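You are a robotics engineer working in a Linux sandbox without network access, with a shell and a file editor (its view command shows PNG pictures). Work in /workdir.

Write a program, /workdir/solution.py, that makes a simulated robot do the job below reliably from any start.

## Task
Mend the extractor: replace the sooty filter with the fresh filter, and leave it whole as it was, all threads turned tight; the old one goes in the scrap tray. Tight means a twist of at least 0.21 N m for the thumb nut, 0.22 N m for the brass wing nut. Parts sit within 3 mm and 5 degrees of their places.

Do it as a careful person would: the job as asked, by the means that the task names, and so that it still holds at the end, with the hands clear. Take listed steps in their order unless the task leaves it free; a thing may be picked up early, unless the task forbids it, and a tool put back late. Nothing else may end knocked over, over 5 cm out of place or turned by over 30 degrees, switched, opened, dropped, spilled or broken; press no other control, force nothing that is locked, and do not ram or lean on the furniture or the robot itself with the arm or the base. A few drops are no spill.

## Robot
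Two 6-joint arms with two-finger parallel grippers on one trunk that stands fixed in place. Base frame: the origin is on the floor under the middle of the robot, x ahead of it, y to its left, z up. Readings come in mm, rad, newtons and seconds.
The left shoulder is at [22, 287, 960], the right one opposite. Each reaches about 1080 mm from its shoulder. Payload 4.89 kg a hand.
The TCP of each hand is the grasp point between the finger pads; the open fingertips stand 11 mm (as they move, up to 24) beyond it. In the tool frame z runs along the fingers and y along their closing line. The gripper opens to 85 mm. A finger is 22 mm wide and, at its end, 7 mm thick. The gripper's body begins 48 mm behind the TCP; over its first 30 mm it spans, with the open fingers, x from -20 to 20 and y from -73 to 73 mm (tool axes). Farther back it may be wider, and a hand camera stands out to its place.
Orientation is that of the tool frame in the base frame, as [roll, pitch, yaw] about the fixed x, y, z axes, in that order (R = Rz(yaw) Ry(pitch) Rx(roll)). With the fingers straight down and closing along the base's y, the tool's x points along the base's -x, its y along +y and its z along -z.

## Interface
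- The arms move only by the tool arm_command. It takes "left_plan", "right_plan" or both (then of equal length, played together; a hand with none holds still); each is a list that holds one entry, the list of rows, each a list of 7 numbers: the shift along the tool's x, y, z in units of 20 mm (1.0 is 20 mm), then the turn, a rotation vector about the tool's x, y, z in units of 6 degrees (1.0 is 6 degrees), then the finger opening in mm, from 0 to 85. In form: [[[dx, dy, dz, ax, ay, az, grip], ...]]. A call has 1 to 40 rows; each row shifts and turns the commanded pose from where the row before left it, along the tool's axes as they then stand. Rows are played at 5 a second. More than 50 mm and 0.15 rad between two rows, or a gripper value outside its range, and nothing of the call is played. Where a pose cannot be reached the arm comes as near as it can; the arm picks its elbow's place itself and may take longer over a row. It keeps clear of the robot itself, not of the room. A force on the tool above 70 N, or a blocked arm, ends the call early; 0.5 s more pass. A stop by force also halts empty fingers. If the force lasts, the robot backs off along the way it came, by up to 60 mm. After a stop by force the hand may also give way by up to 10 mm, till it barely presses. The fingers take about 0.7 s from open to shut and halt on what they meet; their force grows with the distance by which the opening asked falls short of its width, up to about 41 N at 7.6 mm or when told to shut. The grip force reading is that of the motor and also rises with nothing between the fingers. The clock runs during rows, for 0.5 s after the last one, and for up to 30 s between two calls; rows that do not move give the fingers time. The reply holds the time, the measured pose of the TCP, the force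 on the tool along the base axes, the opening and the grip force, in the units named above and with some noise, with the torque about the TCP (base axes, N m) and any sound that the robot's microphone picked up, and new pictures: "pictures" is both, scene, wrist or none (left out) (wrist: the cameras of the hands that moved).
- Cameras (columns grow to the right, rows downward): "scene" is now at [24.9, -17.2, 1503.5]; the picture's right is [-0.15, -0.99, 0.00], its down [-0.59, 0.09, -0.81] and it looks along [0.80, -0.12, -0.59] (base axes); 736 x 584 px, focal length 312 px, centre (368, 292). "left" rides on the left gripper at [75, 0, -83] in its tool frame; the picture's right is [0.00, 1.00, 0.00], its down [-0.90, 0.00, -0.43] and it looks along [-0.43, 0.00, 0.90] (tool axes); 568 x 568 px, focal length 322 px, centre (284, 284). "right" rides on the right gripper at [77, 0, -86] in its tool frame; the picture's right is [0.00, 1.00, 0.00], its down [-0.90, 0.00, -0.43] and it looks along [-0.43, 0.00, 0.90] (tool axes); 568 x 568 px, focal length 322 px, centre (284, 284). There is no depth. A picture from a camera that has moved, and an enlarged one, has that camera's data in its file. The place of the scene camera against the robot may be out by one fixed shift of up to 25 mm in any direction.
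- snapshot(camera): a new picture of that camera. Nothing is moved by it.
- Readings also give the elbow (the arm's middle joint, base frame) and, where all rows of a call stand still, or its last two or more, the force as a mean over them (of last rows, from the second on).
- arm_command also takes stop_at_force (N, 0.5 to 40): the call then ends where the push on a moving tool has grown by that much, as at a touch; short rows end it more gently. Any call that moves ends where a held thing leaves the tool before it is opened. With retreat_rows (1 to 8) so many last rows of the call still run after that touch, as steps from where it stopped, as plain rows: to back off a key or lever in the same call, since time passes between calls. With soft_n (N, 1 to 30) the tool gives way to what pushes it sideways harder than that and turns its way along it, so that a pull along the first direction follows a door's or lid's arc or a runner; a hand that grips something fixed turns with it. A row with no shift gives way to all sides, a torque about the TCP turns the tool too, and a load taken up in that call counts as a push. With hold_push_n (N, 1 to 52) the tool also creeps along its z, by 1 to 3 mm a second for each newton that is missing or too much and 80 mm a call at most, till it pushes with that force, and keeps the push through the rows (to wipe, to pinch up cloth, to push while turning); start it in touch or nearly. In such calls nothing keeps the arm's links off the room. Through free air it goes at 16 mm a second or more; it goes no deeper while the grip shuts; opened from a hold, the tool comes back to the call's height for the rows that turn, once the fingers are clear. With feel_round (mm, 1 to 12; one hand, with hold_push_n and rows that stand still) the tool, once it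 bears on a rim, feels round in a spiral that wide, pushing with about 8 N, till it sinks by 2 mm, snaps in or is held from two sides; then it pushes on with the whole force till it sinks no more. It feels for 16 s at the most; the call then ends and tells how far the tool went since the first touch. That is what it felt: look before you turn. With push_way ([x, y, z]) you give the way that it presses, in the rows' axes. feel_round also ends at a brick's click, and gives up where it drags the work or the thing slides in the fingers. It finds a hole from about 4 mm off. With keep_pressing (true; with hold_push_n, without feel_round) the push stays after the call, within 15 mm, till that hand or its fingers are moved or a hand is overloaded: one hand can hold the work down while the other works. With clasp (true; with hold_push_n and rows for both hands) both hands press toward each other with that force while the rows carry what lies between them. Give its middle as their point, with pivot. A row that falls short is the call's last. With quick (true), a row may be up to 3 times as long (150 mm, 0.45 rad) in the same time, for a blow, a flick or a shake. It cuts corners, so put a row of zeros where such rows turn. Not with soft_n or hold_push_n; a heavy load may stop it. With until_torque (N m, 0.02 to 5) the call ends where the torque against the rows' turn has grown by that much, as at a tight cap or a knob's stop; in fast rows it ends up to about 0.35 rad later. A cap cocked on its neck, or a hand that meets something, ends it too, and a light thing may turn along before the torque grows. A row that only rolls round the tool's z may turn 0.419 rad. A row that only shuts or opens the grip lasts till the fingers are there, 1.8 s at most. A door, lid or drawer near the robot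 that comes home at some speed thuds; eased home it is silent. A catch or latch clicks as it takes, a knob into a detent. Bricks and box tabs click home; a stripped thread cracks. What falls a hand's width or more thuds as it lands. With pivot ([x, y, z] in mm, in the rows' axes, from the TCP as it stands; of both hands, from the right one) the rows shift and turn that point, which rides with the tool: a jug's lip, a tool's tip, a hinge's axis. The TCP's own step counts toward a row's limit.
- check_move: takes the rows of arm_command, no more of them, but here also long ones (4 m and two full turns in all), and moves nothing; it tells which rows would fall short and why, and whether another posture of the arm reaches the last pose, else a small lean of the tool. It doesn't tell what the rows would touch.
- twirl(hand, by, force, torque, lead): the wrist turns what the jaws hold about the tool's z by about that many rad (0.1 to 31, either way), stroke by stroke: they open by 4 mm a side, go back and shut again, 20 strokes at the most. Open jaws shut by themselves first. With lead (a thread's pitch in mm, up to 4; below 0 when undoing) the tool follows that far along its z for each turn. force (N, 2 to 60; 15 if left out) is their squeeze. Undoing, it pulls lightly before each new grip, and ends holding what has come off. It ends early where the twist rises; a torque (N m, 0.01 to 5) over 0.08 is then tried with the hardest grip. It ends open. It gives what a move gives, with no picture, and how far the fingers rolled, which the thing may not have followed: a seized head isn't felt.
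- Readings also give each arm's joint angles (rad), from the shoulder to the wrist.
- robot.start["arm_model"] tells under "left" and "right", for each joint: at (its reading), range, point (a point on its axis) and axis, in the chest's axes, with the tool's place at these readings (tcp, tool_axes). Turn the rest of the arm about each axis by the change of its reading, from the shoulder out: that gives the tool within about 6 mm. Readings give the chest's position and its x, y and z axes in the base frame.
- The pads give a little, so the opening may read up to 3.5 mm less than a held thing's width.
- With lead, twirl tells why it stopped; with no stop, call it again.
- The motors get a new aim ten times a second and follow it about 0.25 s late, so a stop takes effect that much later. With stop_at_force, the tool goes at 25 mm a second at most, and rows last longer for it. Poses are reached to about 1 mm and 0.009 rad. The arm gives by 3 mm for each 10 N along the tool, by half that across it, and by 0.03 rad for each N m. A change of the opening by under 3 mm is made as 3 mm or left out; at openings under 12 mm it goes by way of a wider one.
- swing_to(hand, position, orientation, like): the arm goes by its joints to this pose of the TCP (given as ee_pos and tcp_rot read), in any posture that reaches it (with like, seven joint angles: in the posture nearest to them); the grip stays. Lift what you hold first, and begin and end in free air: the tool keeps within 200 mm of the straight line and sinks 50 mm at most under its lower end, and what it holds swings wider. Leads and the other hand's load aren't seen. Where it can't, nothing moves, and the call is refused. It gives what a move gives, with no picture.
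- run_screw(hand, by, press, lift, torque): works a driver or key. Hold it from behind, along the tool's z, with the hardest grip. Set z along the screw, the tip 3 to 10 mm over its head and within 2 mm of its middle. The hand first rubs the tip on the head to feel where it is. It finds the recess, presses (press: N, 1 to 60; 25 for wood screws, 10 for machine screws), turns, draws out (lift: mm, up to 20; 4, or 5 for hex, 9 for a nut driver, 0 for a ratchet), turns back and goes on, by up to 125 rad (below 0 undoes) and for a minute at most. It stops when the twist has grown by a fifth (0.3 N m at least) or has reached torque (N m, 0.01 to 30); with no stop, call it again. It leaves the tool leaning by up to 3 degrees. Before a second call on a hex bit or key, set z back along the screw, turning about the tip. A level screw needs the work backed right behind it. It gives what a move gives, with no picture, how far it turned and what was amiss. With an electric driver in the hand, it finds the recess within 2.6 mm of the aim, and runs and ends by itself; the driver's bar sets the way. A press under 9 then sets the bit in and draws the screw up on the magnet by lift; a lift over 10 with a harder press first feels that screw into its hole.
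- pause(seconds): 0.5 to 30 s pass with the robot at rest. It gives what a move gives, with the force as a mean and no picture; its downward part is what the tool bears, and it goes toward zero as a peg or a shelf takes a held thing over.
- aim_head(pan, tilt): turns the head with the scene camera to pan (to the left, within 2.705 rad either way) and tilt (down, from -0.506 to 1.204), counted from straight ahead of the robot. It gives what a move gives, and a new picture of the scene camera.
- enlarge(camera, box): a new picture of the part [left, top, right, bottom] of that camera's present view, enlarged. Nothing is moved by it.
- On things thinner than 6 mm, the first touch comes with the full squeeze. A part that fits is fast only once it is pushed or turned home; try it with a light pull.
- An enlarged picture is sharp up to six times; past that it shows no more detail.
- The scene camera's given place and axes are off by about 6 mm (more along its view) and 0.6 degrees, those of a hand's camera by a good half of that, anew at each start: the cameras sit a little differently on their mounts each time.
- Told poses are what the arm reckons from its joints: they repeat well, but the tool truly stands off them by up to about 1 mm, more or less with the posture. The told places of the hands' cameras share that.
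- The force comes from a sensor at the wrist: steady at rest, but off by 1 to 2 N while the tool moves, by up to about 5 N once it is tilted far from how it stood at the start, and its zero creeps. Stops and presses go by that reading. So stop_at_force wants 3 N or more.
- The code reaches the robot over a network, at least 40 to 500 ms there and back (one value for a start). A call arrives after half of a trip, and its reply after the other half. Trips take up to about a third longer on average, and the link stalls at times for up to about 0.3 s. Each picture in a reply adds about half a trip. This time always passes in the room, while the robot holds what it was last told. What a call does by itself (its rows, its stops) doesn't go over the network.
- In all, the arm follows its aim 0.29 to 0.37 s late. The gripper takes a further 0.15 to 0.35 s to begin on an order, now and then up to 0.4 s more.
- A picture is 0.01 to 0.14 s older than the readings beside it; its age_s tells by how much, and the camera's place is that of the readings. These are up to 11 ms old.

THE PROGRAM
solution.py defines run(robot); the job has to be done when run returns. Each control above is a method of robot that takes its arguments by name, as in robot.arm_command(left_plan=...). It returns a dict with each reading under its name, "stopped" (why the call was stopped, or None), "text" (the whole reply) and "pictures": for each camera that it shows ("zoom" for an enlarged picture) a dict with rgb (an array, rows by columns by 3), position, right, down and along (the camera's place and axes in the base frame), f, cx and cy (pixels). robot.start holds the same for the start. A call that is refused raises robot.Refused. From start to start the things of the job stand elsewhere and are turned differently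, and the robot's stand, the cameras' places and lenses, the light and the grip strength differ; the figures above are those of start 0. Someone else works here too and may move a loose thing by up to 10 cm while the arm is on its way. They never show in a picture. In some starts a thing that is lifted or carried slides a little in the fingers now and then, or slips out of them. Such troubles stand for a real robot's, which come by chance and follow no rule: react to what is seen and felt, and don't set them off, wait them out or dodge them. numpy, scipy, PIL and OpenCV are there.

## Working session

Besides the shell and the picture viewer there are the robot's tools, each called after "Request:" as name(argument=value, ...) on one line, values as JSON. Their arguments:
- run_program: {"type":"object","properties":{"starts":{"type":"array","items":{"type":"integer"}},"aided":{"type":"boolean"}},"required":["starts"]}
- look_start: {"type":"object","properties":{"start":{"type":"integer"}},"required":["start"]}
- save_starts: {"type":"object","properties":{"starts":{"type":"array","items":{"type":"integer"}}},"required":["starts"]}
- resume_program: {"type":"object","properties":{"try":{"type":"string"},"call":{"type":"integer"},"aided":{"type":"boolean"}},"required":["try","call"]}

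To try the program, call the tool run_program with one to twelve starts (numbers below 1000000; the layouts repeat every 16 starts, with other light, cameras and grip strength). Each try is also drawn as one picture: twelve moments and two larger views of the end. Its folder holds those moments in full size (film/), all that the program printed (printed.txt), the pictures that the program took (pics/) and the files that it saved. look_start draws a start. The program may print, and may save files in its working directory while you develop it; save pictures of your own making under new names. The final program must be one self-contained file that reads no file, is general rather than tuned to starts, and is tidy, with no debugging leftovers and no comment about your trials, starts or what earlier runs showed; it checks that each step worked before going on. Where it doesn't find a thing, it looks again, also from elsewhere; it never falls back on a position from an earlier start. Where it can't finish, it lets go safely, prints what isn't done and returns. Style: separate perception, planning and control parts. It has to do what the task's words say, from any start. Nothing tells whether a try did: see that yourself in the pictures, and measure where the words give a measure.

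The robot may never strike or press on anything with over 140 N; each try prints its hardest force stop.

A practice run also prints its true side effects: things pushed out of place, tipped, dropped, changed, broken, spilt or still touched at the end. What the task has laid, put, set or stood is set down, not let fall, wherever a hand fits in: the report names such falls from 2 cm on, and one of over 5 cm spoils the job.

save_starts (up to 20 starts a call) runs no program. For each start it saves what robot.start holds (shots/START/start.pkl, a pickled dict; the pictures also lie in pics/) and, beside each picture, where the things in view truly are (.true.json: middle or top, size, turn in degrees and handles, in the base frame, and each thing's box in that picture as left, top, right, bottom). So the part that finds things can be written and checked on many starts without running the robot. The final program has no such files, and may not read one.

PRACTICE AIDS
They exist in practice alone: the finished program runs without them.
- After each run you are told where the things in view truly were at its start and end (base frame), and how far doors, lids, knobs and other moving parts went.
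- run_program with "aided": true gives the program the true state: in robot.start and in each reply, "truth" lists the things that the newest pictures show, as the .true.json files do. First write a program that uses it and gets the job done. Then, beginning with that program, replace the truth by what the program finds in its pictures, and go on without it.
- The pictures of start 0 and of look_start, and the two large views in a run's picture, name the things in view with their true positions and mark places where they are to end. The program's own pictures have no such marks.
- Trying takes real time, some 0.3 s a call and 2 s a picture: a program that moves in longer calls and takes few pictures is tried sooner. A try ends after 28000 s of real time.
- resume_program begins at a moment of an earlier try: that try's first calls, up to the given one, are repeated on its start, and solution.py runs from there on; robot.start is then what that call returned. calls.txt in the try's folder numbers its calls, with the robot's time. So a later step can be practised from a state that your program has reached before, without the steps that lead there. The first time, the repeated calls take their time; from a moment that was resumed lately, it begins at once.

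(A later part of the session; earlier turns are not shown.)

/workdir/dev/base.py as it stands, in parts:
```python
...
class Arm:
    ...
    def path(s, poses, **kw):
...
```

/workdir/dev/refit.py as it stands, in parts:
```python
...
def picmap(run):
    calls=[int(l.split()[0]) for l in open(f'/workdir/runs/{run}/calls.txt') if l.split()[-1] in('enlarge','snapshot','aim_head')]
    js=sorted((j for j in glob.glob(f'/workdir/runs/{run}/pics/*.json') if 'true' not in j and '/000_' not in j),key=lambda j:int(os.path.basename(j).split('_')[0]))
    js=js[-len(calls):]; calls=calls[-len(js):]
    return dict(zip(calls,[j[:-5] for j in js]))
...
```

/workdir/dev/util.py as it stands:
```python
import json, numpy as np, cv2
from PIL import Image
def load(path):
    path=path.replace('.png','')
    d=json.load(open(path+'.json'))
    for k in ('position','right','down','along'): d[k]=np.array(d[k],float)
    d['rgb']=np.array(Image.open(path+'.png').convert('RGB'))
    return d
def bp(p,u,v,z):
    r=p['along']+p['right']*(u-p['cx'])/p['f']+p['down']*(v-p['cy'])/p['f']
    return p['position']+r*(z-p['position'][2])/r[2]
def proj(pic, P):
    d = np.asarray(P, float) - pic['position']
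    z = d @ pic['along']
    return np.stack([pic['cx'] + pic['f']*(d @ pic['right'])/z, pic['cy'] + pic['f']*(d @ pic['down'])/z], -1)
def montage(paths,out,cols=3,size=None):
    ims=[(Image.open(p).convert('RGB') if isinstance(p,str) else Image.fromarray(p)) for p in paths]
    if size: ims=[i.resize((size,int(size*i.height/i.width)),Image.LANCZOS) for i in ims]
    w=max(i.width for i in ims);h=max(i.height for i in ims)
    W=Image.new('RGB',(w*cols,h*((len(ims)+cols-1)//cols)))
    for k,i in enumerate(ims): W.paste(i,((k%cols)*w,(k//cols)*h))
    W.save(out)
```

Request:
run_program(starts=[500,501,502,503,504,505,506,507,508,509,510,511], aided=false)

```text
start 500: the program ran to its end; ended at 2551 s after 1243 calls; force stops 0; side effects: none; picture: runs/053_start500/film.png
truly, at the start (base frame, mm): fresh filter middle [680.0, -147.0, 942.0], turned 133.0 degrees; intake cowl middle [769.0, 33.0, 1062.0], turned -45.0 degrees; brass wing nut middle [710.0, 92.0, 990.0], turned -45.0 degrees; brass wing nut middle [827.0, -25.0, 990.0], turned -45.0 degrees; fume scrap top [617.0, 185.0, 904.0], turned -45.0 degrees
truly, at the end (base frame, mm): fresh filter middle [768.0, 32.0, 1018.0], turned 147.0 degrees; intake cowl middle [769.0, 33.0, 1062.0], turned -45.0 degrees; brass wing nut middle [710.0, 91.0, 990.0], turned -34.0 degrees; brass wing nut middle [827.0, -27.0, 990.0], turned 102.0 degrees; sooty filter middle [616.0, 186.0, 946.0], turned -46.0 degrees; fume scrap top [617.0, 185.0, 904.0], turned -45.0 degrees
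truly, parts that move: left workbench drawer slides from 0 (shut) to 415 (open) mm: 0 at the start, 0 to 0 on the way, 0 at the end
The thumb nut is tight: it bore 0.37 N m.
The left wing nut is tight: it bore 0.41 N m.
The right wing nut is tight: it bore 0.41 N m.
The filter is replaced and the extractor is closed.

start 501: the program ran to its end; ended at 1789 s after 773 calls; force stops 0; side effects: none; picture: runs/053_start501/film.png
truly, at the start (base frame, mm): fresh filter middle [539.0, -130.0, 942.0], turned -59.0 degrees; intake cowl middle [698.0, -38.0, 1062.0], turned -45.0 degrees; brass wing nut middle [639.0, 21.0, 990.0], turned -45.0 degrees; brass wing nut middle [757.0, -96.0, 990.0], turned -45.0 degrees; fume scrap top [571.0, 92.0, 904.0], turned 137.0 degrees; scrap tray middle [571.0, 92.0, 915.0], turned 137.0 degrees
truly, at the end (base frame, mm): fresh filter middle [697.0, -38.0, 1018.0], turned -38.0 degrees; intake cowl middle [698.0, -39.0, 1062.0], turned -46.0 degrees; brass wing nut middle [639.0, 21.0, 990.0], turned -40.0 degrees; brass wing nut middle [756.0, -97.0, 990.0], turned -33.0 degrees; sooty filter middle [574.0, 91.0, 946.0], turned -28.0 degrees; fume scrap top [571.0, 92.0, 904.0], turned 137.0 degrees
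truly, parts that move: left workbench drawer slides from 0 (shut) to 415 (open) mm: 0 at the start, 0 to 0 on the way, 0 at the end
The thumb nut is tight: it bore 0.39 N m.
The left wing nut is tight: it bore 0.42 N m.
The right wing nut is tight: it bore 0.42 N m.
The filter is replaced and the extractor is closed.

start 502: the program ran to its end; ended at 1830 s after 771 calls; force stops 0; side effects: none; picture: runs/053_start502/film.png
truly, at the start (base frame, mm): fresh filter middle [641.0, -198.0, 942.0], turned -143.0 degrees; intake cowl middle [698.0, -38.0, 1062.0], turned -45.0 degrees; brass wing nut middle [639.0, 21.0, 990.0], turned -45.0 degrees; brass wing nut middle [757.0, -96.0, 990.0], turned -45.0 degrees; fume scrap top [546.0, 114.0, 904.0], turned -45.0 degrees
truly, at the end (base frame, mm): fresh filter middle [698.0, -39.0, 1018.0], turned -143.0 degrees; intake cowl middle [698.0, -38.0, 1062.0], turned -45.0 degrees; brass wing nut middle [639.0, 21.0, 990.0], turned -39.0 degrees; brass wing nut middle [756.0, -97.0, 990.0], turned -157.0 degrees; sooty filter middle [545.0, 115.0, 946.0], turned -29.0 degrees; fume scrap top [546.0, 114.0, 904.0], turned -45.0 degrees
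truly, parts that move: left workbench drawer slides from 0 (shut) to 415 (open) mm: 0 at the start, 0 to 0 on the way, 0 at the end
Trying again: the lid slipped out of the fingers.
The thumb nut is tight: it bore 0.43 N m.
The left wing nut is tight: it bore 0.40 N m.
The right wing nut is tight: it bore 0.39 N m.
The filter is replaced and the extractor is closed.

start 503: the program ran to its end; ended at 2196 s after 946 calls; force stops 0; side effects: none; picture: runs/053_start503/film.png
truly, at the start (base frame, mm): fresh filter middle [742.0, -46.0, 942.0], turned -119.0 degrees; intake cowl middle [769.0, 104.0, 1062.0], turned -45.0 degrees; brass wing nut middle [710.0, 162.0, 990.0], turned -45.0 degrees; brass wing nut middle [827.0, 45.0, 990.0], turned -45.0 degrees; fume scrap top [617.0, 256.0, 904.0], turned -45.0 degrees
truly, at the end (base frame, mm): fresh filter middle [768.0, 102.0, 1018.0], turned -108.0 degrees; intake cowl middle [767.0, 102.0, 1062.0], turned -45.0 degrees; brass wing nut middle [710.0, 162.0, 990.0], turned -25.0 degrees; brass wing nut middle [827.0, 44.0, 990.0], turned 97.0 degrees; sooty filter middle [617.0, 257.0, 946.0], turned -30.0 degrees; fume scrap top [617.0, 256.0, 904.0], turned -45.0 degrees
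truly, parts that move: left workbench drawer slides from 0 (shut) to 415 (open) mm: 0 at the start, 0 to 0 on the way, 0 at the end
The thumb nut is tight: it bore 0.39 N m.
The left wing nut is tight: it bore 0.41 N m.
The right wing nut is tight: it bore 0.43 N m.
The filter is replaced and the extractor is closed.

start 504: the program ran to its end; ended at 1943 s after 791 calls; force stops 0; side effects: none; picture: runs/053_start504/film.png
truly, at the start (base frame, mm): fresh filter middle [684.0, -301.0, 942.0], turned -83.0 degrees; intake cowl middle [698.0, -38.0, 1062.0], turned -45.0 degrees; brass wing nut middle [639.0, 21.0, 990.0], turned -45.0 degrees; brass wing nut middle [757.0, -96.0, 990.0], turned -45.0 degrees; fume scrap top [546.0, 114.0, 904.0], turned -45.0 degrees; scrap tray middle [546.0, 114.0, 915.0], turned -45.0 degrees
truly, at the end (base frame, mm): fresh filter middle [697.0, -38.0, 1018.0], turned -68.0 degrees; intake cowl middle [697.0, -37.0, 1062.0], turned -46.0 degrees; brass wing nut middle [639.0, 21.0, 990.0], turned -40.0 degrees; brass wing nut middle [756.0, -97.0, 990.0], turned -156.0 degrees; sooty filter middle [546.0, 114.0, 946.0], turned -25.0 degrees; fume scrap top [546.0, 114.0, 904.0], turned -45.0 degrees
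truly, parts that move: left workbench drawer slides from 0 (shut) to 415 (open) mm: 0 at the start, 0 to 0 on the way, 0 at the end
Trying again: the sooty filter slipped out of the fingers.
The thumb nut is tight: it bore 0.45 N m.
The left wing nut is tight: it bore 0.42 N m.
The right wing nut is tight: it bore 0.48 N m.
The filter is replaced and the extractor is closed.

start 505: the program ran to its end; ended at 1805 s after 792 calls; force stops 0; side effects: none; picture: runs/053_start505/film.png
truly, at the start (base frame, mm): fresh filter middle [763.0, -89.0, 942.0], turned 179.0 degrees; intake cowl middle [627.0, 33.0, 1062.0], turned -45.0 degrees; brass wing nut middle [569.0, 92.0, 990.0], turned -45.0 degrees; brass wing nut middle [686.0, -25.0, 990.0], turned -45.0 degrees; fume scrap top [475.0, 185.0, 904.0], turned -45.0 degrees; extractor housing middle [627.0, 33.0, 995.0], turned -45.0 degrees
truly, at the end (base frame, mm): intake cowl middle [626.0, 33.0, 1062.0], turned -45.0 degrees; brass wing nut middle [568.0, 92.0, 990.0], turned -18.0 degrees; brass wing nut middle [685.0, -26.0, 990.0], turned 140.0 degrees; sooty filter middle [474.0, 185.0, 946.0], turned -30.0 degrees; fume scrap top [475.0, 185.0, 904.0], turned -45.0 degrees
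truly, parts that move: left workbench drawer slides from 0 (shut) to 415 (open) mm: 0 at the start, 0 to 0 on the way, 0 at the end
Trying again: the right wing nut slipped out of the fingers.
Trying again: the right wing nut had to be moved to a better place first.
The thumb nut is tight: it bore 0.41 N m.
The left wing nut is tight: it bore 0.46 N m.
The right wing nut is tight: it bore 0.39 N m.
The filter is replaced and the extractor is closed.

start 506: the program ran to its end; ended at 2024 s after 778 calls; force stops 0; side effects: none; picture: runs/053_start506/film.png
truly, at the start (base frame, mm): fresh filter middle [574.0, -89.0, 942.0], turned 145.0 degrees; intake cowl middle [663.0, -2.0, 1062.0], turned -45.0 degrees; brass wing nut middle [604.0, 56.0, 990.0], turned -45.0 degrees; brass wing nut middle [721.0, -61.0, 990.0], turned -45.0 degrees; fume scrap top [511.0, 150.0, 904.0], turned -45.0 degrees; scrap tray middle [511.0, 150.0, 915.0], turned -45.0 degrees; extractor housing middle [663.0, -2.0, 995.0], turned -45.0 degrees
truly, at the end (base frame, mm): fresh filter middle [662.0, -3.0, 1018.0], turned 142.0 degrees; intake cowl middle [661.0, -3.0, 1062.0], turned -45.0 degrees; brass wing nut middle [604.0, 56.0, 990.0], turned -33.0 degrees; brass wing nut middle [721.0, -62.0, 990.0], turned -38.0 degrees; sooty filter middle [510.0, 148.0, 946.0], turned -30.0 degrees; fume scrap top [511.0, 150.0, 904.0], turned -45.0 degrees
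truly, parts that move: left workbench drawer slides from 0 (shut) to 415 (open) mm: 0 at the start, 0 to 0 on the way, 0 at the end
The thumb nut is tight: it bore 0.38 N m.
The left wing nut is tight: it bore 0.41 N m.
The right wing nut is tight: it bore 0.46 N m.
The filter is replaced and the extractor is closed.

start 507: the program ran to its end; ended at 2160 s after 910 calls; force stops 0; side effects: none; picture: runs/053_start507/film.png
truly, at the start (base frame, mm): fresh filter middle [838.0, -162.0, 942.0], turned -118.0 degrees; intake cowl middle [769.0, 33.0, 1062.0], turned -45.0 degrees; brass wing nut middle [710.0, 92.0, 990.0], turned -45.0 degrees; brass wing nut middle [827.0, -26.0, 990.0], turned -45.0 degrees; fume scrap top [617.0, 185.0, 904.0], turned -45.0 degrees
truly, at the end (base frame, mm): intake cowl middle [768.0, 30.0, 1062.0], turned -46.0 degrees; brass wing nut middle [710.0, 91.0, 990.0], turned -28.0 degrees; brass wing nut middle [825.0, -28.0, 990.0], turned 95.0 degrees; sooty filter middle [616.0, 184.0, 946.0], turned -49.0 degrees; fume scrap top [617.0, 185.0, 904.0], turned -45.0 degrees
truly, parts that move: left workbench drawer slides from 0 (shut) to 415 (open) mm: 0 at the start, 0 to 0 on the way, 0 at the end
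The thumb nut is tight: it bore 0.36 N m.
The left wing nut is tight: it bore 0.50 N m.
The right wing nut is tight: it bore 0.41 N m.
The filter is replaced and the extractor is closed.

start 508: the program ran to its end; ended at 2019 s after 774 calls; force stops 0; side effects: fume old was dropped, not set down; picture: runs/053_start508/film.png
truly, at the start (base frame, mm): fresh filter middle [833.0, -182.0, 942.0], turned 55.0 degrees; intake cowl middle [698.0, -38.0, 1062.0], turned -45.0 degrees; brass wing nut middle [639.0, 21.0, 990.0], turned -45.0 degrees; brass wing nut middle [757.0, -96.0, 990.0], turned -45.0 degrees; fume scrap top [546.0, 114.0, 904.0], turned -45.0 degrees; scrap tray middle [546.0, 114.0, 915.0], turned -45.0 degrees; leaflet middle [779.0, 251.0, 1020.0], turned -44.0 degrees
truly, at the end (base frame, mm): fresh filter middle [697.0, -38.0, 1018.0], turned 54.0 degrees; intake cowl middle [697.0, -38.0, 1062.0], turned -45.0 degrees; brass wing nut middle [639.0, 21.0, 990.0], turned -29.0 degrees; brass wing nut middle [756.0, -97.0, 990.0], turned -34.0 degrees; sooty filter middle [519.0, 96.0, 933.0], turned -133.0 degrees; fume scrap top [544.0, 115.0, 904.0], turned -46.0 degrees
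truly, parts that move: left workbench drawer slides from 0 (shut) to 415 (open) mm: 0 at the start, 0 to 0 on the way, 0 at the end
Trying again: the sooty filter slipped out of the fingers.
The thumb nut is tight: it bore 0.38 N m.
The left wing nut is tight: it bore 0.39 N m.
The right wing nut is tight: it bore 0.39 N m.
The filter is replaced and the extractor is closed.

start 509: the program ran to its end; ended at 1761 s after 731 calls; force stops 0; side effects: none; picture: runs/053_start509/film.png
truly, at the start (base frame, mm): fresh filter middle [698.0, -219.0, 942.0], turned -15.0 degrees; intake cowl middle [627.0, -38.0, 1062.0], turned -45.0 degrees; brass wing nut middle [569.0, 21.0, 990.0], turned -45.0 degrees; brass wing nut middle [686.0, -96.0, 990.0], turned -45.0 degrees; fume scrap top [475.0, 114.0, 904.0], turned -45.0 degrees; scrap tray middle [475.0, 114.0, 915.0], turned -45.0 degrees
truly, at the end (base frame, mm): fresh filter middle [628.0, -38.0, 1018.0], turned -1.0 degrees; intake cowl middle [628.0, -39.0, 1062.0], turned -45.0 degrees; brass wing nut middle [568.0, 21.0, 990.0], turned -38.0 degrees; brass wing nut middle [685.0, -97.0, 990.0], turned -7.0 degrees; sooty filter middle [477.0, 114.0, 946.0], turned -15.0 degrees; fume scrap top [475.0, 114.0, 904.0], turned -45.0 degrees
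truly, parts that move: left workbench drawer slides from 0 (shut) to 415 (open) mm: 0 at the start, 0 to 0 on the way, 0 at the end
The thumb nut is tight: it bore 0.47 N m.
The left wing nut is tight: it bore 0.44 N m.
The right wing nut is tight: it bore 0.44 N m.
The filter is replaced and the extractor is closed.

start 510: the program ran to its end; ended at 2573 s after 1010 calls; force stops 0; side effects: none; picture: runs/053_start510/film.png
truly, at the start (base frame, mm): fresh filter middle [925.0, -30.0, 942.0], turned 23.0 degrees; intake cowl middle [733.0, 68.0, 1062.0], turned -45.0 degrees; brass wing nut middle [675.0, 127.0, 990.0], turned -45.0 degrees; brass wing nut middle [792.0, 10.0, 990.0], turned -45.0 degrees; fume scrap top [581.0, 220.0, 904.0], turned -45.0 degrees; scrap tray middle [581.0, 220.0, 915.0], turned -45.0 degrees
truly, at the end (base frame, mm): intake cowl middle [732.0, 67.0, 1062.0], turned -45.0 degrees; brass wing nut middle [674.0, 126.0, 990.0], turned -47.0 degrees; brass wing nut middle [790.0, 7.0, 990.0], turned -67.0 degrees; sooty filter middle [579.0, 222.0, 946.0], turned -46.0 degrees; fume scrap top [581.0, 220.0, 904.0], turned -45.0 degrees
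truly, parts that move: left workbench drawer slides from 0 (shut) to 415 (open) mm: 0 at the start, 0 to 0 on the way, 0 at the end
The thumb nut is tight: it bore 0.37 N m.
The left wing nut is tight: it bore 0.52 N m.
The right wing nut is tight: it bore 0.42 N m.
The filter is replaced and the extractor is closed.

start 511: the program ran to its end; ended at 1977 s after 795 calls; force stops 0; side effects: none; picture: runs/053_start511/film.png
truly, at the start (base frame, mm): fresh filter middle [597.0, -96.0, 942.0], turned -165.0 degrees; intake cowl middle [698.0, 33.0, 1062.0], turned -45.0 degrees; brass wing nut middle [639.0, 92.0, 990.0], turned -45.0 degrees; brass wing nut middle [757.0, -26.0, 990.0], turned -45.0 degrees; fume scrap top [546.0, 185.0, 904.0], turned -45.0 degrees; scrap tray middle [546.0, 185.0, 915.0], turned -45.0 degrees
truly, at the end (base frame, mm): fresh filter middle [698.0, 33.0, 1018.0], turned -150.0 degrees; intake cowl middle [697.0, 33.0, 1062.0], turned -45.0 degrees; brass wing nut middle [639.0, 92.0, 990.0], turned -40.0 degrees; brass wing nut middle [757.0, -26.0, 990.0], turned -52.0 degrees; sooty filter middle [545.0, 185.0, 946.0], turned -46.0 degrees; fume scrap top [546.0, 185.0, 904.0], turned -45.0 degrees
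truly, parts that move: left workbench drawer slides from 0 (shut) to 415 (open) mm: 0 at the start, 0 to 0 on the way, 0 at the end
Trying again: the lid did not go on.
The thumb nut is tight: it bore 0.39 N m.
The left wing nut is tight: it bore 0.43 N m.
The right wing nut is tight: it bore 0.43 N m.
The filter is replaced and the extractor is closed.
```

View /workdir/runs/053_start508/film.png

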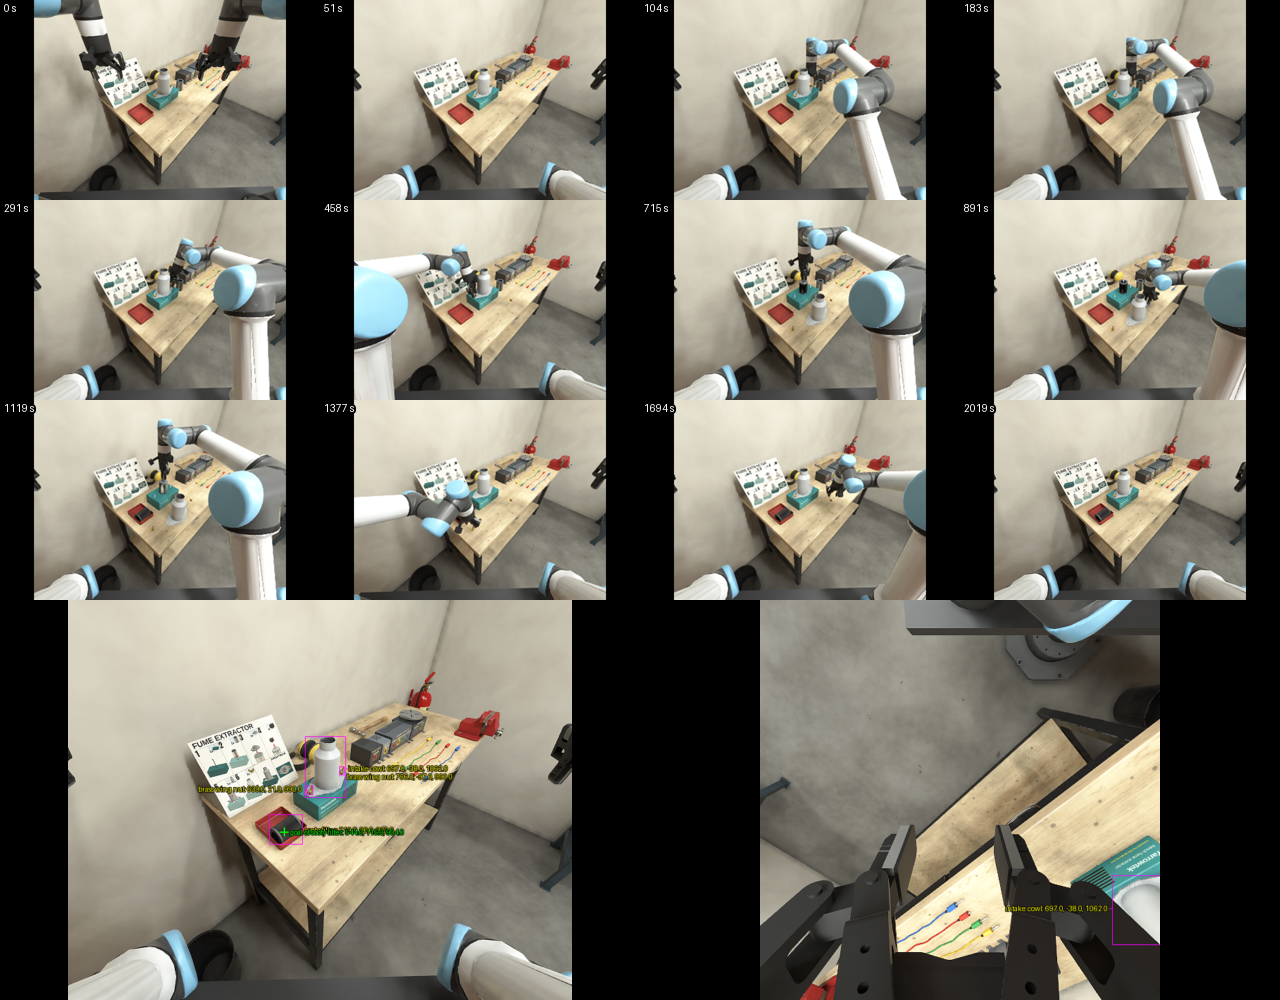

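```bash
cd /workdir; ls runs/053_start508; grep -n -i "left the tool\|thud\|stopped" runs/053_start508/calls.txt | cut -c1-220 | head -20; head -c 600 runs/053_start508/calls.txt; grep -l "dropped" runs/*/printed.txt runs/*/*.txt 2>/dev/null | head; grep -l "sooty filter slipped" runs/*/printed.txt
```

```text
calls.txt
film
film.png
pics
printed.txt
solution.py
1 2.9 s arm_command
2 6.0 s arm_command
3 6.4 s enlarge
4 10.9 s enlarge
5 16.7 s arm_command
6 17.1 s enlarge
7 18.3 s enlarge
8 23.2 s enlarge
9 28.9 s arm_command
10 33.4 s arm_command
11 33.8 s enlarge
12 34.8 s enlarge
13 39.8 s enlarge
14 45.0 s arm_command
15 45.4 s enlarge
16 46.2 s enlarge
17 50.0 s enlarge
18 50.9 s enlarge
19 56.1 s enlarge
20 63.6 s arm_command
21 64.0 s enlarge
22 66.8 s arm_command
23 69.7 s arm_command
24 70.1 s enlarge
25 72.5 s arm_command
26 74.2 s arm_command
27 74.7 s enlarge
28 76.8 s arm_command
29 81.2 s arm_command
30 83.5 s arm_command
31 83.9 s enlargruns/039_start16/log.txt
runs/039_start18/log.txt
runs/039_start21/log.txt
runs/039_start22/log.txt
runs/039_start25/log.txt
runs/039_start26/log.txt
runs/040_start17/log.txt
runs/040_start18/log.txt
runs/040_start21/log.txt
runs/040_start25/log.txt
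runs/044_start219/printed.txt
runs/053_start504/printed.txt
runs/053_start508/printed.txt
```

```bash
cd /workdir; awk '$2>930 && $2<1090' runs/053_start508/calls.txt | tr '\n' ';'; echo; ls runs/053_start508/pics | grep png | sed -n 85,125p | tr '\n' ' '; cat dev/lib.py | head -70; grep -n "def picmap" -A16 dev/refit.py
```

```text
330 932.1 s arm_command;331 932.5 s enlarge;332 937.4 s enlarge;333 950.2 s arm_command;334 955.7 s arm_command;335 956.1 s enlarge;336 958.5 s arm_command;337 961.3 s arm_command;338 961.8 s enlarge;339 963.6 s arm_command;340 966.5 s arm_command;341 969.6 s arm_command;342 974.4 s arm_command;343 974.8 s enlarge;344 978.0 s arm_command;345 983.9 s arm_command;346 984.4 s enlarge;347 986.5 s enlarge;348 988.9 s arm_command;349 990.5 s arm_command;350 993.4 s arm_command;351 995.6 s arm_command;352 997.9 s arm_command;353 998.3 s enlarge;354 1003.4 s arm_command;355 1003.9 s enlarge;356 1006.1 s arm_command;357 1008.9 s arm_command;358 1009.3 s enlarge;359 1011.1 s arm_command;360 1013.5 s arm_command;361 1016.6 s arm_command;362 1021.6 s arm_command;363 1022.0 s enlarge;364 1024.8 s arm_command;365 1025.3 s enlarge;366 1027.7 s arm_command;367 1029.5 s arm_command;368 1034.5 s arm_command;369 1036.7 s arm_command;370 1039.0 s arm_command;371 1039.4 s enlarge;372 1045.4 s arm_command;373 1045.8 s enlarge;374 1047.8 s arm_command;375 1050.6 s arm_command;376 1051.0 s enlarge;377 1052.9 s arm_command;378 1055.1 s arm_command;379 1058.0 s arm_command;380 1063.3 s arm_command;381 1063.8 s enlarge;382 1066.5 s arm_command;383 1066.9 s enlarge;384 1069.3 s arm_command;385 1070.9 s arm_command;386 1073.3 s arm_command;387 1076.7 s arm_command;388 1081.2 s arm_command;389 1083.2 s arm_command;390 1085.4 s arm_command;391 1085.9 s enlarge;392 1088.3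 s arm_command;393 1088.8 s enlarge;
388_zoom.png 391_zoom.png 396_zoom.png 399_zoom.png 400_zoom.png 406_zoom.png 409_zoom.png 412_zoom.png 417_zoom.png 419_zoom.png 425_zoom.png 427_zoom.png 430_zoom.png 436_zoom.png 438_zoom.png 446_zoom.png 448_zoom.png 451_zoom.png 542_zoom.png 545_zoom.png 550_zoom.png 553_zoom.png 554_zoom.png 560_zoom.png 564_zoom.png 567_zoom.png 572_zoom.png 574_zoom.png 581_zoom.png 583_zoom.png 586_zoom.png 589_zoom.png 593_zoom.png 598_zoom.png 602_zoom.png 606_zoom.png 610_zoom.png 614_zoom.png 618_zoom.png 622_zoom.png 627_zoom.png import sys, json, glob, os
sys.path.insert(0,'/workdir/dev')
for _f in sorted(glob.glob('/workdir/src/p*.py')): exec(compile(open(_f).read(),_f,'exec'))
from util import load, montage
np.set_printoptions(precision=2,suppress=True,linewidth=200)
def draw(view, bodies, others=(), img=None, col=(0,255,0), k=1):
    img=cv2.resize(view.rgb,None,fx=k,fy=k,interpolation=cv2.INTER_CUBIC) if img is None else img
    for b in bodies:
        P,_=outline(b,view,others)
        for u,v in view.project(apply(b.pose,P))[0]*k: cv2.circle(img,(int((u-.5)*16),int((v-.5)*16)),14,col,-1,cv2.LINE_AA,4)
    return img
def desc(T): return '%s yaw %.1f tilt %.1f'%(T[:3,3].round(2),yaw_of(T)/DEG,tilt_of(T)/DEG)
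import pickle
SH={'extractor housing':HOUSING,'intake cowl':COWL,'filter':FILTER,'filter lid':LID,'thumb nut':THUMB_NUT,'brass wing nut':WING_NUT,'scrap tray':TRAY,'pads':OPEN_PADS}
def fits(run):
    F=pickle.load(open(f'/workdir/runs/{run}/fits.pkl','rb'))
    pics=sorted(glob.glob(f'/workdir/runs/{run}/pics/*.json'))
    return F
def picture_of(run,f):
    """the saved picture whose told camera matches"""
    best=None
    for j in sorted(glob.glob(f'/workdir/runs/{run}/pics/*.json')):
        if 'true' in j: continue
        n=int(os.path.basename(j).split('_')[0])
        if n<=f['call']+f.get('skip',0): best=j
    return best[:-5]
def restore(run,call):
    S=pickle.load(open(f'/workdir/runs/{run}/state_{call}.pkl','rb'))
    w=World(S['housing']); w.tray=Body(TRAY,S['tray']); w.bench=Bench.__new__(Bench); w.bench.rooms=S['rooms']; w.bench.frame=S['frame']
    for p,v in zip(w.parts,S['parts']): p.pose,p.state,p.raised,p.twist=v
    return w,S
def tl(T): return '%s h%.0f l%.0f'%(T[:3,3].round(),head_of(T)/DEG%360,np.degrees(np.arcsin(-T[2,0])))
def picture_of(run,f):
    F=fits(run); calls=sorted({g['call'] for g in F})
    best=None
    for j in sorted(glob.glob(f'/workdir/runs/{run}/pics/*.json')):
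        if 'true' in j or '/000_' in j: continue
        d=json.load(open(j)); n=int(os.path.basename(j).split('_')[0])
        e=np.linalg.norm(camera_of(d)[:3,:3]-f['camera'][:3,:3])*100+np.linalg.norm(np.array(d['position'])-f['camera'][:3,3])*0.1
        px=View(dict(d,rgb=np.zeros((10,10,3))),f['camera']).project(apply(f['guesses'][0],SH[f['name']].middle))[0]
        e+=np.linalg.norm(px-284)/300
        if best is None or e<best[0]: best=e,j
    return best[1][:-5]
5:def picmap(run):
6-    calls=[int(l.split()[0]) for l in open(f'/workdir/runs/{run}/calls.txt') if l.split()[-1] in('enlarge','snapshot','aim_head')]
7-    js=sorted((j for j in glob.glob(f'/workdir/runs/{run}/pics/*.json') if 'true' not in j and '/000_' not in j),key=lambda j:int(os.path.basename(j).split('_')[0]))
8-    js=js[-len(calls):]; calls=calls[-len(js):]
9-    return dict(zip(calls,[j[:-5] for j in js]))
10-def view_for(f,M):
11-    b=M[f['call']]; d=json.load(open(b+'.json'))
12-    return View(dict(d,rgb=cv2.imread(b+'.png')[...,::-1].copy()),f['camera'],None if f['hand'] is None else Body(hand_shape(round(f['width'])),f['hand']))
13-if __name__=='__main__':
14-    R=collections.defaultdict(list)
15-    for run in sys.argv[1:]:
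16-        M=picmap(run); last=None
17-        for f in fits(run):
18-            if f['name']=='pads' or f['call'] not in M or 'hunt' in f['caller'] or f['support']<0.55: continue
19-            if 'wings' in f['caller'] and f['call']%3: continue
20-            if 'load' in f['caller'] and len(f['guesses'])>30: continue
21-            v=view_for(f,M); sh=SH[f['name']]
```

```bash
cd /workdir; awk '$2>870 && $2<935' runs/053_start508/calls.txt | tr '\n' ';'; python - <<'E'
import cv2,numpy as np,glob,os
fs=[f for f in sorted(glob.glob('runs/053_start508/pics/*_zoom.png')) if 312<=int(os.path.basename(f)[:3])<=336]
ims=[]
for f in fs:
    im=cv2.resize(cv2.imread(f),(380,380)); cv2.putText(im,os.path.basename(f)[:3],(5,20),0,0.7,(0,255,0),2); ims.append(im)
while len(ims)%4: ims.append(np.zeros_like(ims[0]))
cv2.imwrite('/tmp/m.png',np.vstack([np.hstack(ims[i:i+4]) for i in range(0,len(ims),4)]))
E
```

```text
308 871.5 s arm_command;309 873.9 s arm_command;310 877.0 s arm_command;311 882.0 s arm_command;312 882.5 s enlarge;313 885.5 s arm_command;314 888.5 s arm_command;315 890.8 s arm_command;316 892.8 s arm_command;317 895.1 s arm_command;318 895.5 s enlarge;319 902.0 s arm_command;320 907.6 s arm_command;321 908.0 s enlarge;322 910.3 s arm_command;323 913.1 s arm_command;324 913.5 s enlarge;325 915.5 s arm_command;326 918.3 s arm_command;327 924.8 s arm_command;328 927.2 s arm_command;329 929.8 s arm_command;330 932.1 s arm_command;331 932.5 s enlarge;Traceback (most recent call last):
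  File "<stdin>", line 7, in <module>
    return _nx.concatenate(arrs, 0, dtype=dtype, casting=casting)
           ~~~~~~~~~~~~~~~^^^^^^^^^^^^^^^^^^^^^^^^^^^^^^^^^^^^^^^
ValueError: need at least one array to concatenate
```

View /tmp/m.png

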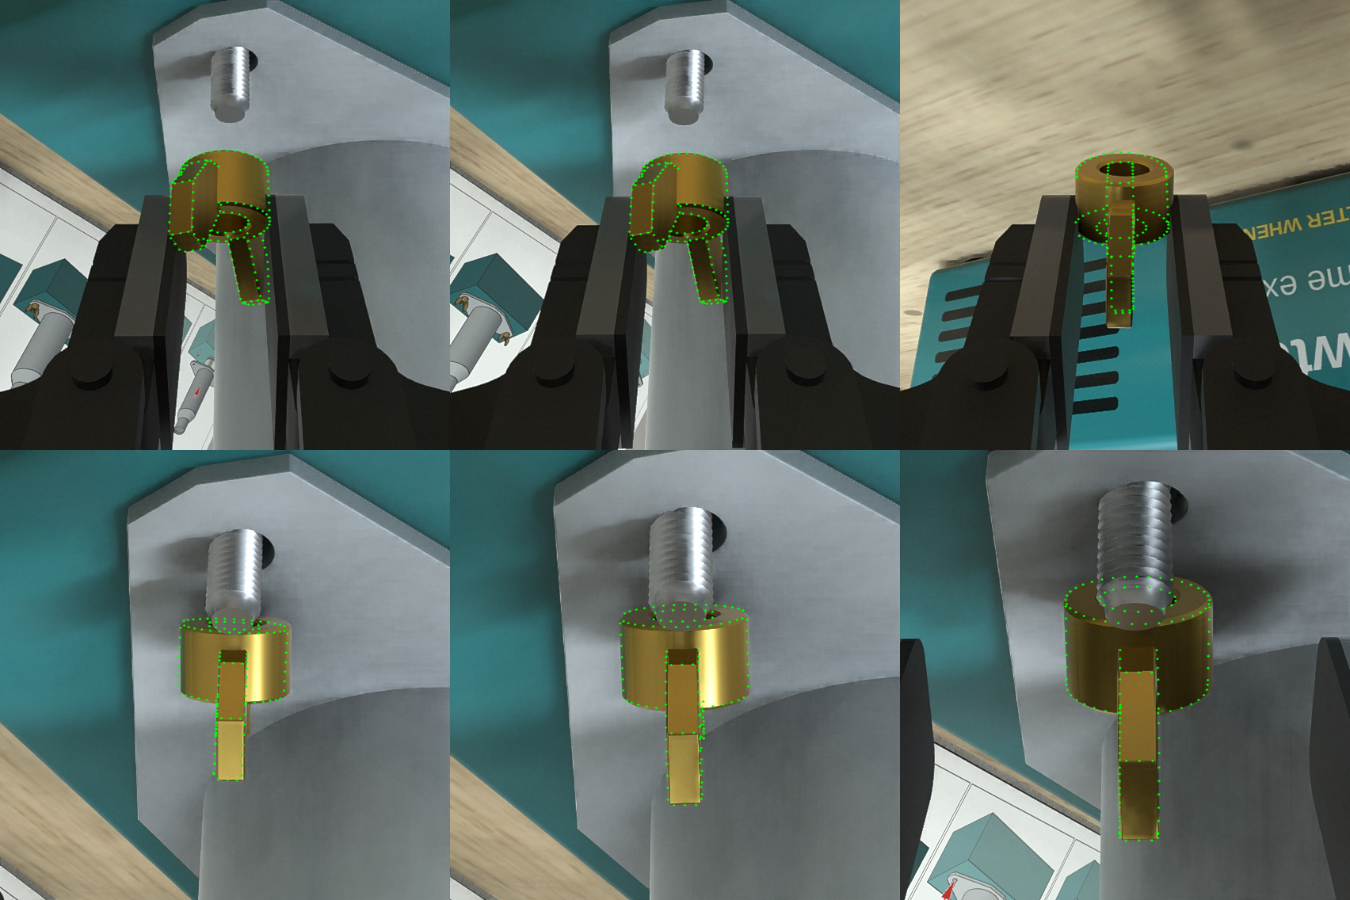

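```bash
cd /workdir; python - <<'E'
import sys; sys.path.insert(0,'dev')
from refit import *
M=picmap('053_start508')
ims=[]
for c,f in M.items():
    if 312<=c<=336:
        im=cv2.resize(cv2.imread(f+'.png'),(380,380)); cv2.putText(im,'call %d'%c,(5,20),0,0.7,(0,255,0),2); ims.append(im)
while len(ims)%4: ims.append(np.zeros_like(ims[0]))
cv2.imwrite('/tmp/m508.png',np.vstack([np.hstack(ims[i:i+4]) for i in range(0,len(ims),4)]))
E
```

```text
(no output)
```

View /tmp/m508.png

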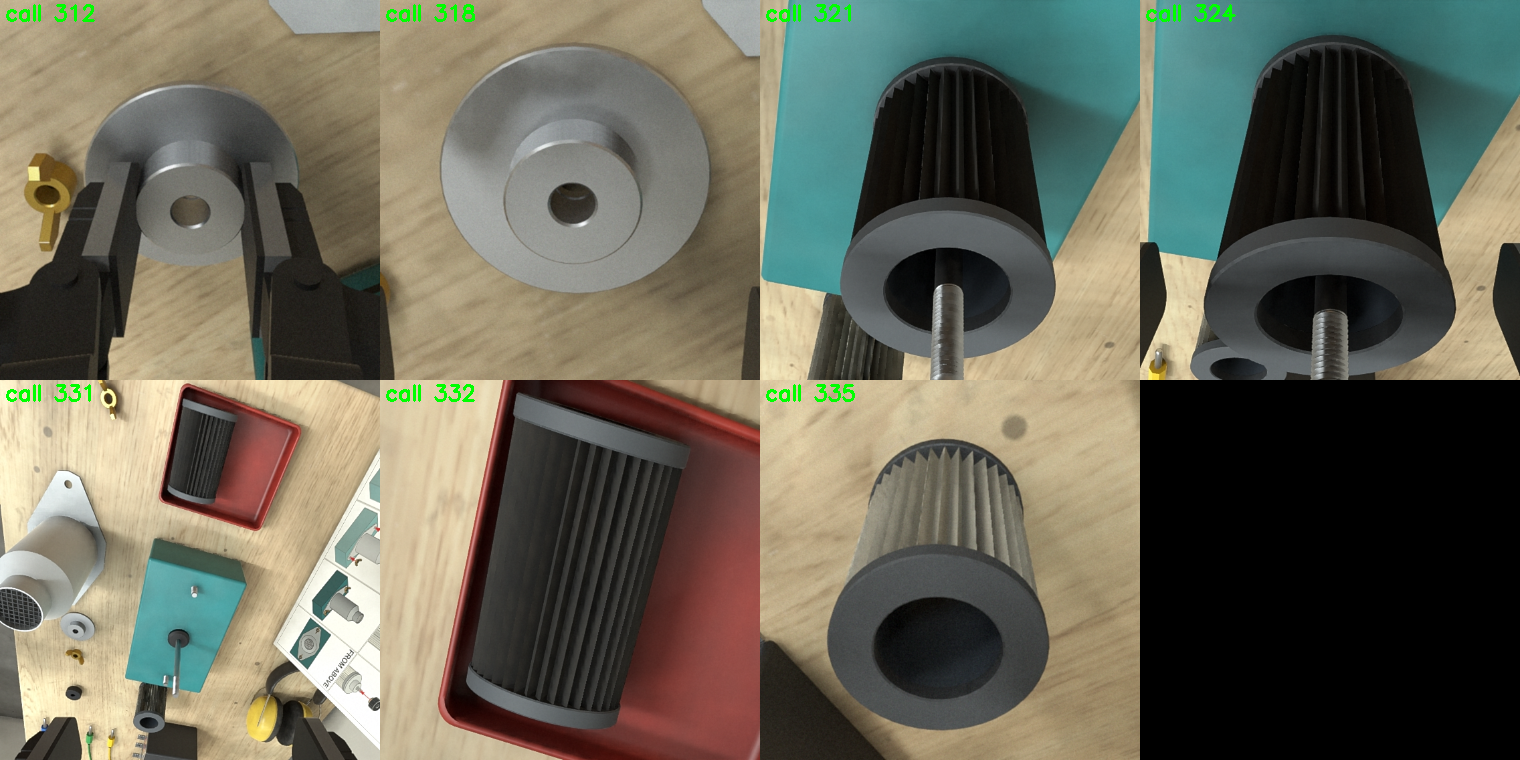

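```bash
cd /workdir; cat dev/mc3.py; sed -n 1,60p dev/mock.py; cat dev/resume_last.py; cat dev/inject.py | head -40
```

```text
"""One step with a slip, from saved states"""
import sys
seeds3=eval(sys.argv[1]); sys.argv[1]='[]'
from mc2 import *
import mc2
def states(run):
    found=[]
    for l in open(f'/workdir/runs/{run}/log.txt'):
        m=re.match(r'\s*[\d.]+ #(\d+) === ',l)
        if m: found.append(int(m.group(1)))
    return found
ST={r:states(r) for r in RUNS}; RUNS=[r for r in RUNS if len(ST[r])==12]
def play(s,poses,opening=None,**k):
    rng=G['rng']; fr=sys._getframe(1); who=fr.f_code.co_name
    if who=='follow': who=fr.f_back.f_code.co_name
    if s.part and G['slips']>0 and who!='comes_off' and rng.random()<{'travel':0.7,'pick':0.2}.get(who,0.1):
        G['slips']-=1; poses=poses[:1+rng.integers(len(poses))]
        mc2._play(s,poses,opening,**k); s.width=0
        part=s.let_go_of('lost'); w=G['job'].world
        if w.is_over_seat(part,part.pose) and part.bottom<w.seat_of(part)[2,3]+part.kind.rise+3: T=shifted(pose(place_of(w.seat_of(part)),part.pose[:3,:3] if not part.is_tipped else np.eye(3)),part.kind.lead*Z); part.raised=part.kind.lead
        else: T=landing(w,part,part.middle)
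        G['true'][part]=T
        out.append('{SLIP %s}'%who); raise Trouble('slip')
    return mc2._play(s,poses,opening,**k)
Arm.play=play
def run3(seed):
    rng=np.random.default_rng(seed); run=RUNS[rng.integers(len(RUNS))]; k=rng.integers(12)
    out.clear(); t=time.time()
    job=Job(type('r',(),{'Refused':KeyError})()); G.update(rng=rng,job=job,true={},slips=1)
    w,S=restore(run,ST[run][k]); job.world=job.hands.world=w
    for side,a in job.hands.arms.items(): a.pose=a.aim=S['arms'][side][0]
    if k<2: job.reserved=[Body(COWL,parking_goals(w,w.cowl).poses[0])]
    step,part=job.plan_steps()[k]; cur[0]=part; flag='ok'
    try: job.insist(step,part); job.leave()
    except Trouble: flag='FAIL'
    except Exception as e:
        import traceback; out.append('<<CRASH %s>>'%traceback.format_exc()[-400:]); flag='CRASH'
    s=' '.join(out)
    if flag=='ok': flag='unreach' if 'UNREACH' in s else 'away' if not all(a.is_home for a in job.hands.arms.values()) else 'ok' if 'SLIP' in s else 'noslip'
    s=s.replace('Trying again: ','').replace('<<slip.>> ','').replace('no hand could take the %s straight to its place.'%part.name,'NH')
    s=re.sub(r'(.{8,}? )\1+',r'\1* ',s+' ')
    print(seed,run[9:],flag,'%.0fs'%(time.time()-t),step.__name__,part.name.replace(' ','_'),s[:300],flush=True)
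    if flag in('FAIL','away'):
        pickle.dump(dict(housing=w.housing.pose,tray=w.tray.pose,rooms=w.bench.rooms,frame=w.bench.frame,parts=[(p.pose,p.state,p.raised,p.twist) for p in w.parts],arms={k:(a.pose,a.part and a.part.name,a.load and a.load.pose) for k,a in job.hands.arms.items()}),open(f'/workdir/runs/mc/state_{seed}.pkl','wb'))
if __name__=='__main__':
    for s in seeds3: run3(s)
import lib
from lib import *
import time, sys
C={0:(698,-38),5:(698,-38),6:(698,-38),8:(698,-38),12:(698,-38),1:(698,33),15:(698,33),2:(627,33),9:(627,33),3:(769,33),4:(769,33),11:(769,33),7:(769,104),10:(663,-2),13:(627,-38),14:(733,68)}
F=[(37,-163),(75,-154),(62,-204),(166,-104),(64,-190),(-47,-177),(73,-153),(87,-125),(176,-196),(182,10),(-1,-124),(186,-88),(198,-7),(178,-78),(205,66),(20,-163)]
out=[]
def tl(T): return 'h%.0f l%.0f'%(head_of(T)/DEG%360,np.degrees(np.arcsin(-T[2,0])))
def init(s,robot,side):
    s.side=side; s.opening=s.last_opening=85; s.part=s.load=None; s.pose=s.aim=home(side); s.width=85; s.camera=type('c',(),{'arm':s})()
def play(s,poses,opening=None,**k):
    s.opening=s.opening if opening is None else opening; s.last_opening=s.opening or s.last_opening
    bad=~np.isfinite(postures(s.side,np.array(poses),0.1)[0])
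    if bad.any(): out.append('[UNREACH %s]'%sys._getframe(1).f_code.co_name)
    s.pose=s.aim=poses[-1]; s.width=s.opening or cur[0].kind.width
Arm.__init__=init; Arm.play=play
def lower(s,tool,catch,depth):
    h=0 if depth==7 else s.part.kind.lead
    s.play([shifted(tool,h*Z)]); return h
Arm.lower=lower
lib.look_at=lambda cam,body,others,radius=10: body.pose
lib.look_at_load=lambda cam,load,m: load.pose
Camera.__init__=lambda s,*a: None
def undo(s):
    s.nut.pose=shifted(s.nut.pose,7.5*Z); s.nut.raised=7.5; s.angle=s.window.width
    s.expected_yaw=s.window.start+s.angle+10*DEG
    s.arm.play([s.tool(s.angle)],0); s.comes_off(); out.append('U(%s W%.0f %s)'%(s.arm.side[0],s.window.width/DEG,tl(s.arm.pose).split()[1]))
def do_up(s):
    s.nut.pose=shifted(s.nut.pose,-7.5*Z); s.nut.raised=0; s.angle=s.window.width*float(sys.argv[2]) if len(sys.argv)>2 else s.window.width
    y=yaw_of(s.nut.pose)
    s.arm.play([s.tool(s.angle)],0); out.append('T(%s W%.0f %s a%.0f hold%.0f)'%(s.arm.side[0],s.window.width/DEG,tl(s.arm.pose).split()[1],s.window.wing_angle(y)/DEG,min(map(s.window.hold,y-SEATING))/DEG))
Turner.undo=undo; Turner.do_up=do_up
cur=[None]
_rel=Hands.release
def rel(s,arm,state,T):
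    out.append('%s %s %s'%(arm.side[0],tl(arm.pose),apply(inverse(s.world.housing.pose),place_of(T))[:2].round().astype(int) if state=='loose' else '')); _rel(s,arm,state,T)
Hands.release=rel
lib.print=lambda *a: out.append('<<%s>>'%a[0]) if 'tight' not in a[0] and 'replaced' not in a[0] else None
def bench(frame,f,ta):
    B=Bench.__new__(Bench); B.frame=frame
    xs,ys=np.meshgrid(*[np.arange(-500,500,4.)+2]*2)
    top=((xs>-305)&(xs<370)&(ys>-262)&(ys<-80))|((xs>150)&(xs<280)&(ys>-100)&(ys<-20))
    for t in np.linspace(0,1,8): top&=np.hypot(xs-f[0]-t*90,ys-f[1]-t*70)>40
    B.rooms=cv2.distanceTransform(top.astype(np.uint8),cv2.DIST_L2,5)*4
    return B
def run_one(L,f=None):
    out.clear(); t=time.time()
    job=Job(type('r',(),{'Refused':KeyError})())
    def survey():
        w=job.world=job.hands.world=World(upright((*C[L],900),-45*DEG)); fr=w.housing.pose
        w.tray=Body(TRAY,fr@pose((-182 if L==5 else -215,0,0))); w.bench=bench(fr,F[L],0)
        w.new_filter.pose=fr@pose((*(f or F[L]),0)); w.new_filter.state='loose'
        job.reserved=[Body(COWL,parking_goals(w,w.cowl).poses[0])]
    job.survey=survey
    ins=job.insist
    def insist(step,part):
        cur[0]=part; out.append('|'+step.__name__[0]+':'+part.name[:3]); ins(step,part)
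    job.insist=insist
    job.do()
    print(L,C[L],' '.join(out),'%.0fs'%(time.time()-t),flush=True)
if __name__=='__main__':

# resume with the extractor closed and one wing nut astray
_init=Job.__init__
def _jinit(s,robot):
    st=dict(robot.pause(seconds=0.5)); st['pictures']={c:robot.snapshot(camera=c)['pictures'][c] for c in('left','right','scene')}
    robot.start=st; _init(s,robot)
Job.__init__=_jinit
def _survey(s):
    hands=s.hands
    for arm in hands.arms.values():
        arm.grip(85); arm.move(shifted(arm.pose,(1260-arm.pose[2,3])*Z)); arm.move(home(arm.side))
    rough=s.find_extractor(); world=s.world=hands.world=World(rough)
    for arm in hands.arms.values():
        s.measure_extractor(arm); hands.rest(arm)
    frame=world.housing.pose
    hands.scene.shift=hands.scene.shift+place_of(frame)-place_of(rough)
    world.bench=Bench(hands.scene.view(place_of(frame),480),frame)
    world.tray=Body(TRAY,upright((*_TRAY,frame[2,3]),yaw_of(frame)))
    world.old_filter.pose,world.old_filter.state=shifted(world.tray.pose,4*Z),'loose'
    world.new_filter.state='seated'
    world.wing_nuts[0].state='lost'
    hands.recover()
Job.survey=_survey
_ps=Job.plan_steps
Job.plan_steps=lambda s:_ps(s)[11:]

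# let held parts fall on purpose, somewhere on their way
_RNG = np.random.default_rng()
_take = Arm.take
def _take2(s, part, T):
    _take(s, part, T)
    key = (part.name, _S.get('step'))
    s.fall = None
    if key not in _S.setdefault('fell', set()) and _RNG.random() < _CHANCE.get(part.name.split()[-2 if 'nut' in part.name else -1], 0):
        _S['fell'].add(key); s.fall = _RNG.uniform(5, 110) if _RNG.random() < 0.4 else _RNG.uniform(110, 600)
Arm.take = _take2
_play = Arm.play
def _play2(s, poses, opening=None, **o):
    if s.part and getattr(s, 'fall', None) is not None:
        last = s.aim
        for k, T in enumerate(poses):
            s.fall -= gap_between(last, T); last = T
            if s.fall <= 0 or o.get('stop_at_force') == 4 and _RNG.random() < 0.2:
                s.fall = None
                r = _play(s, poses[:k + 1], opening, **o)
                if r: return r
                part = s.let_go_of('lost'); w = s.last_opening
                _play(s, [s.aim] * 2, min(85, round(s.width) + 12)); s.last_opening = w
                _log('DROPPED', part.name, _d(part.pose), 'ab', apply(inverse(_S['world'].housing.pose), place_of(part.pose)).round())
                raise Trouble('dropped ' + part.name)
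    return _play(s, poses, opening, **o)
Arm.play = _play2
_wrap(Job, 'insist', lambda s, step, p: _S.update(step=step.__name__, world=s.world))
print = lambda *a, **k: _print(*a, **k) if 'file' in k or str(a[0])[:3] in ('END', 'CRA', 'Sto') else _log('>>>', *a)
```

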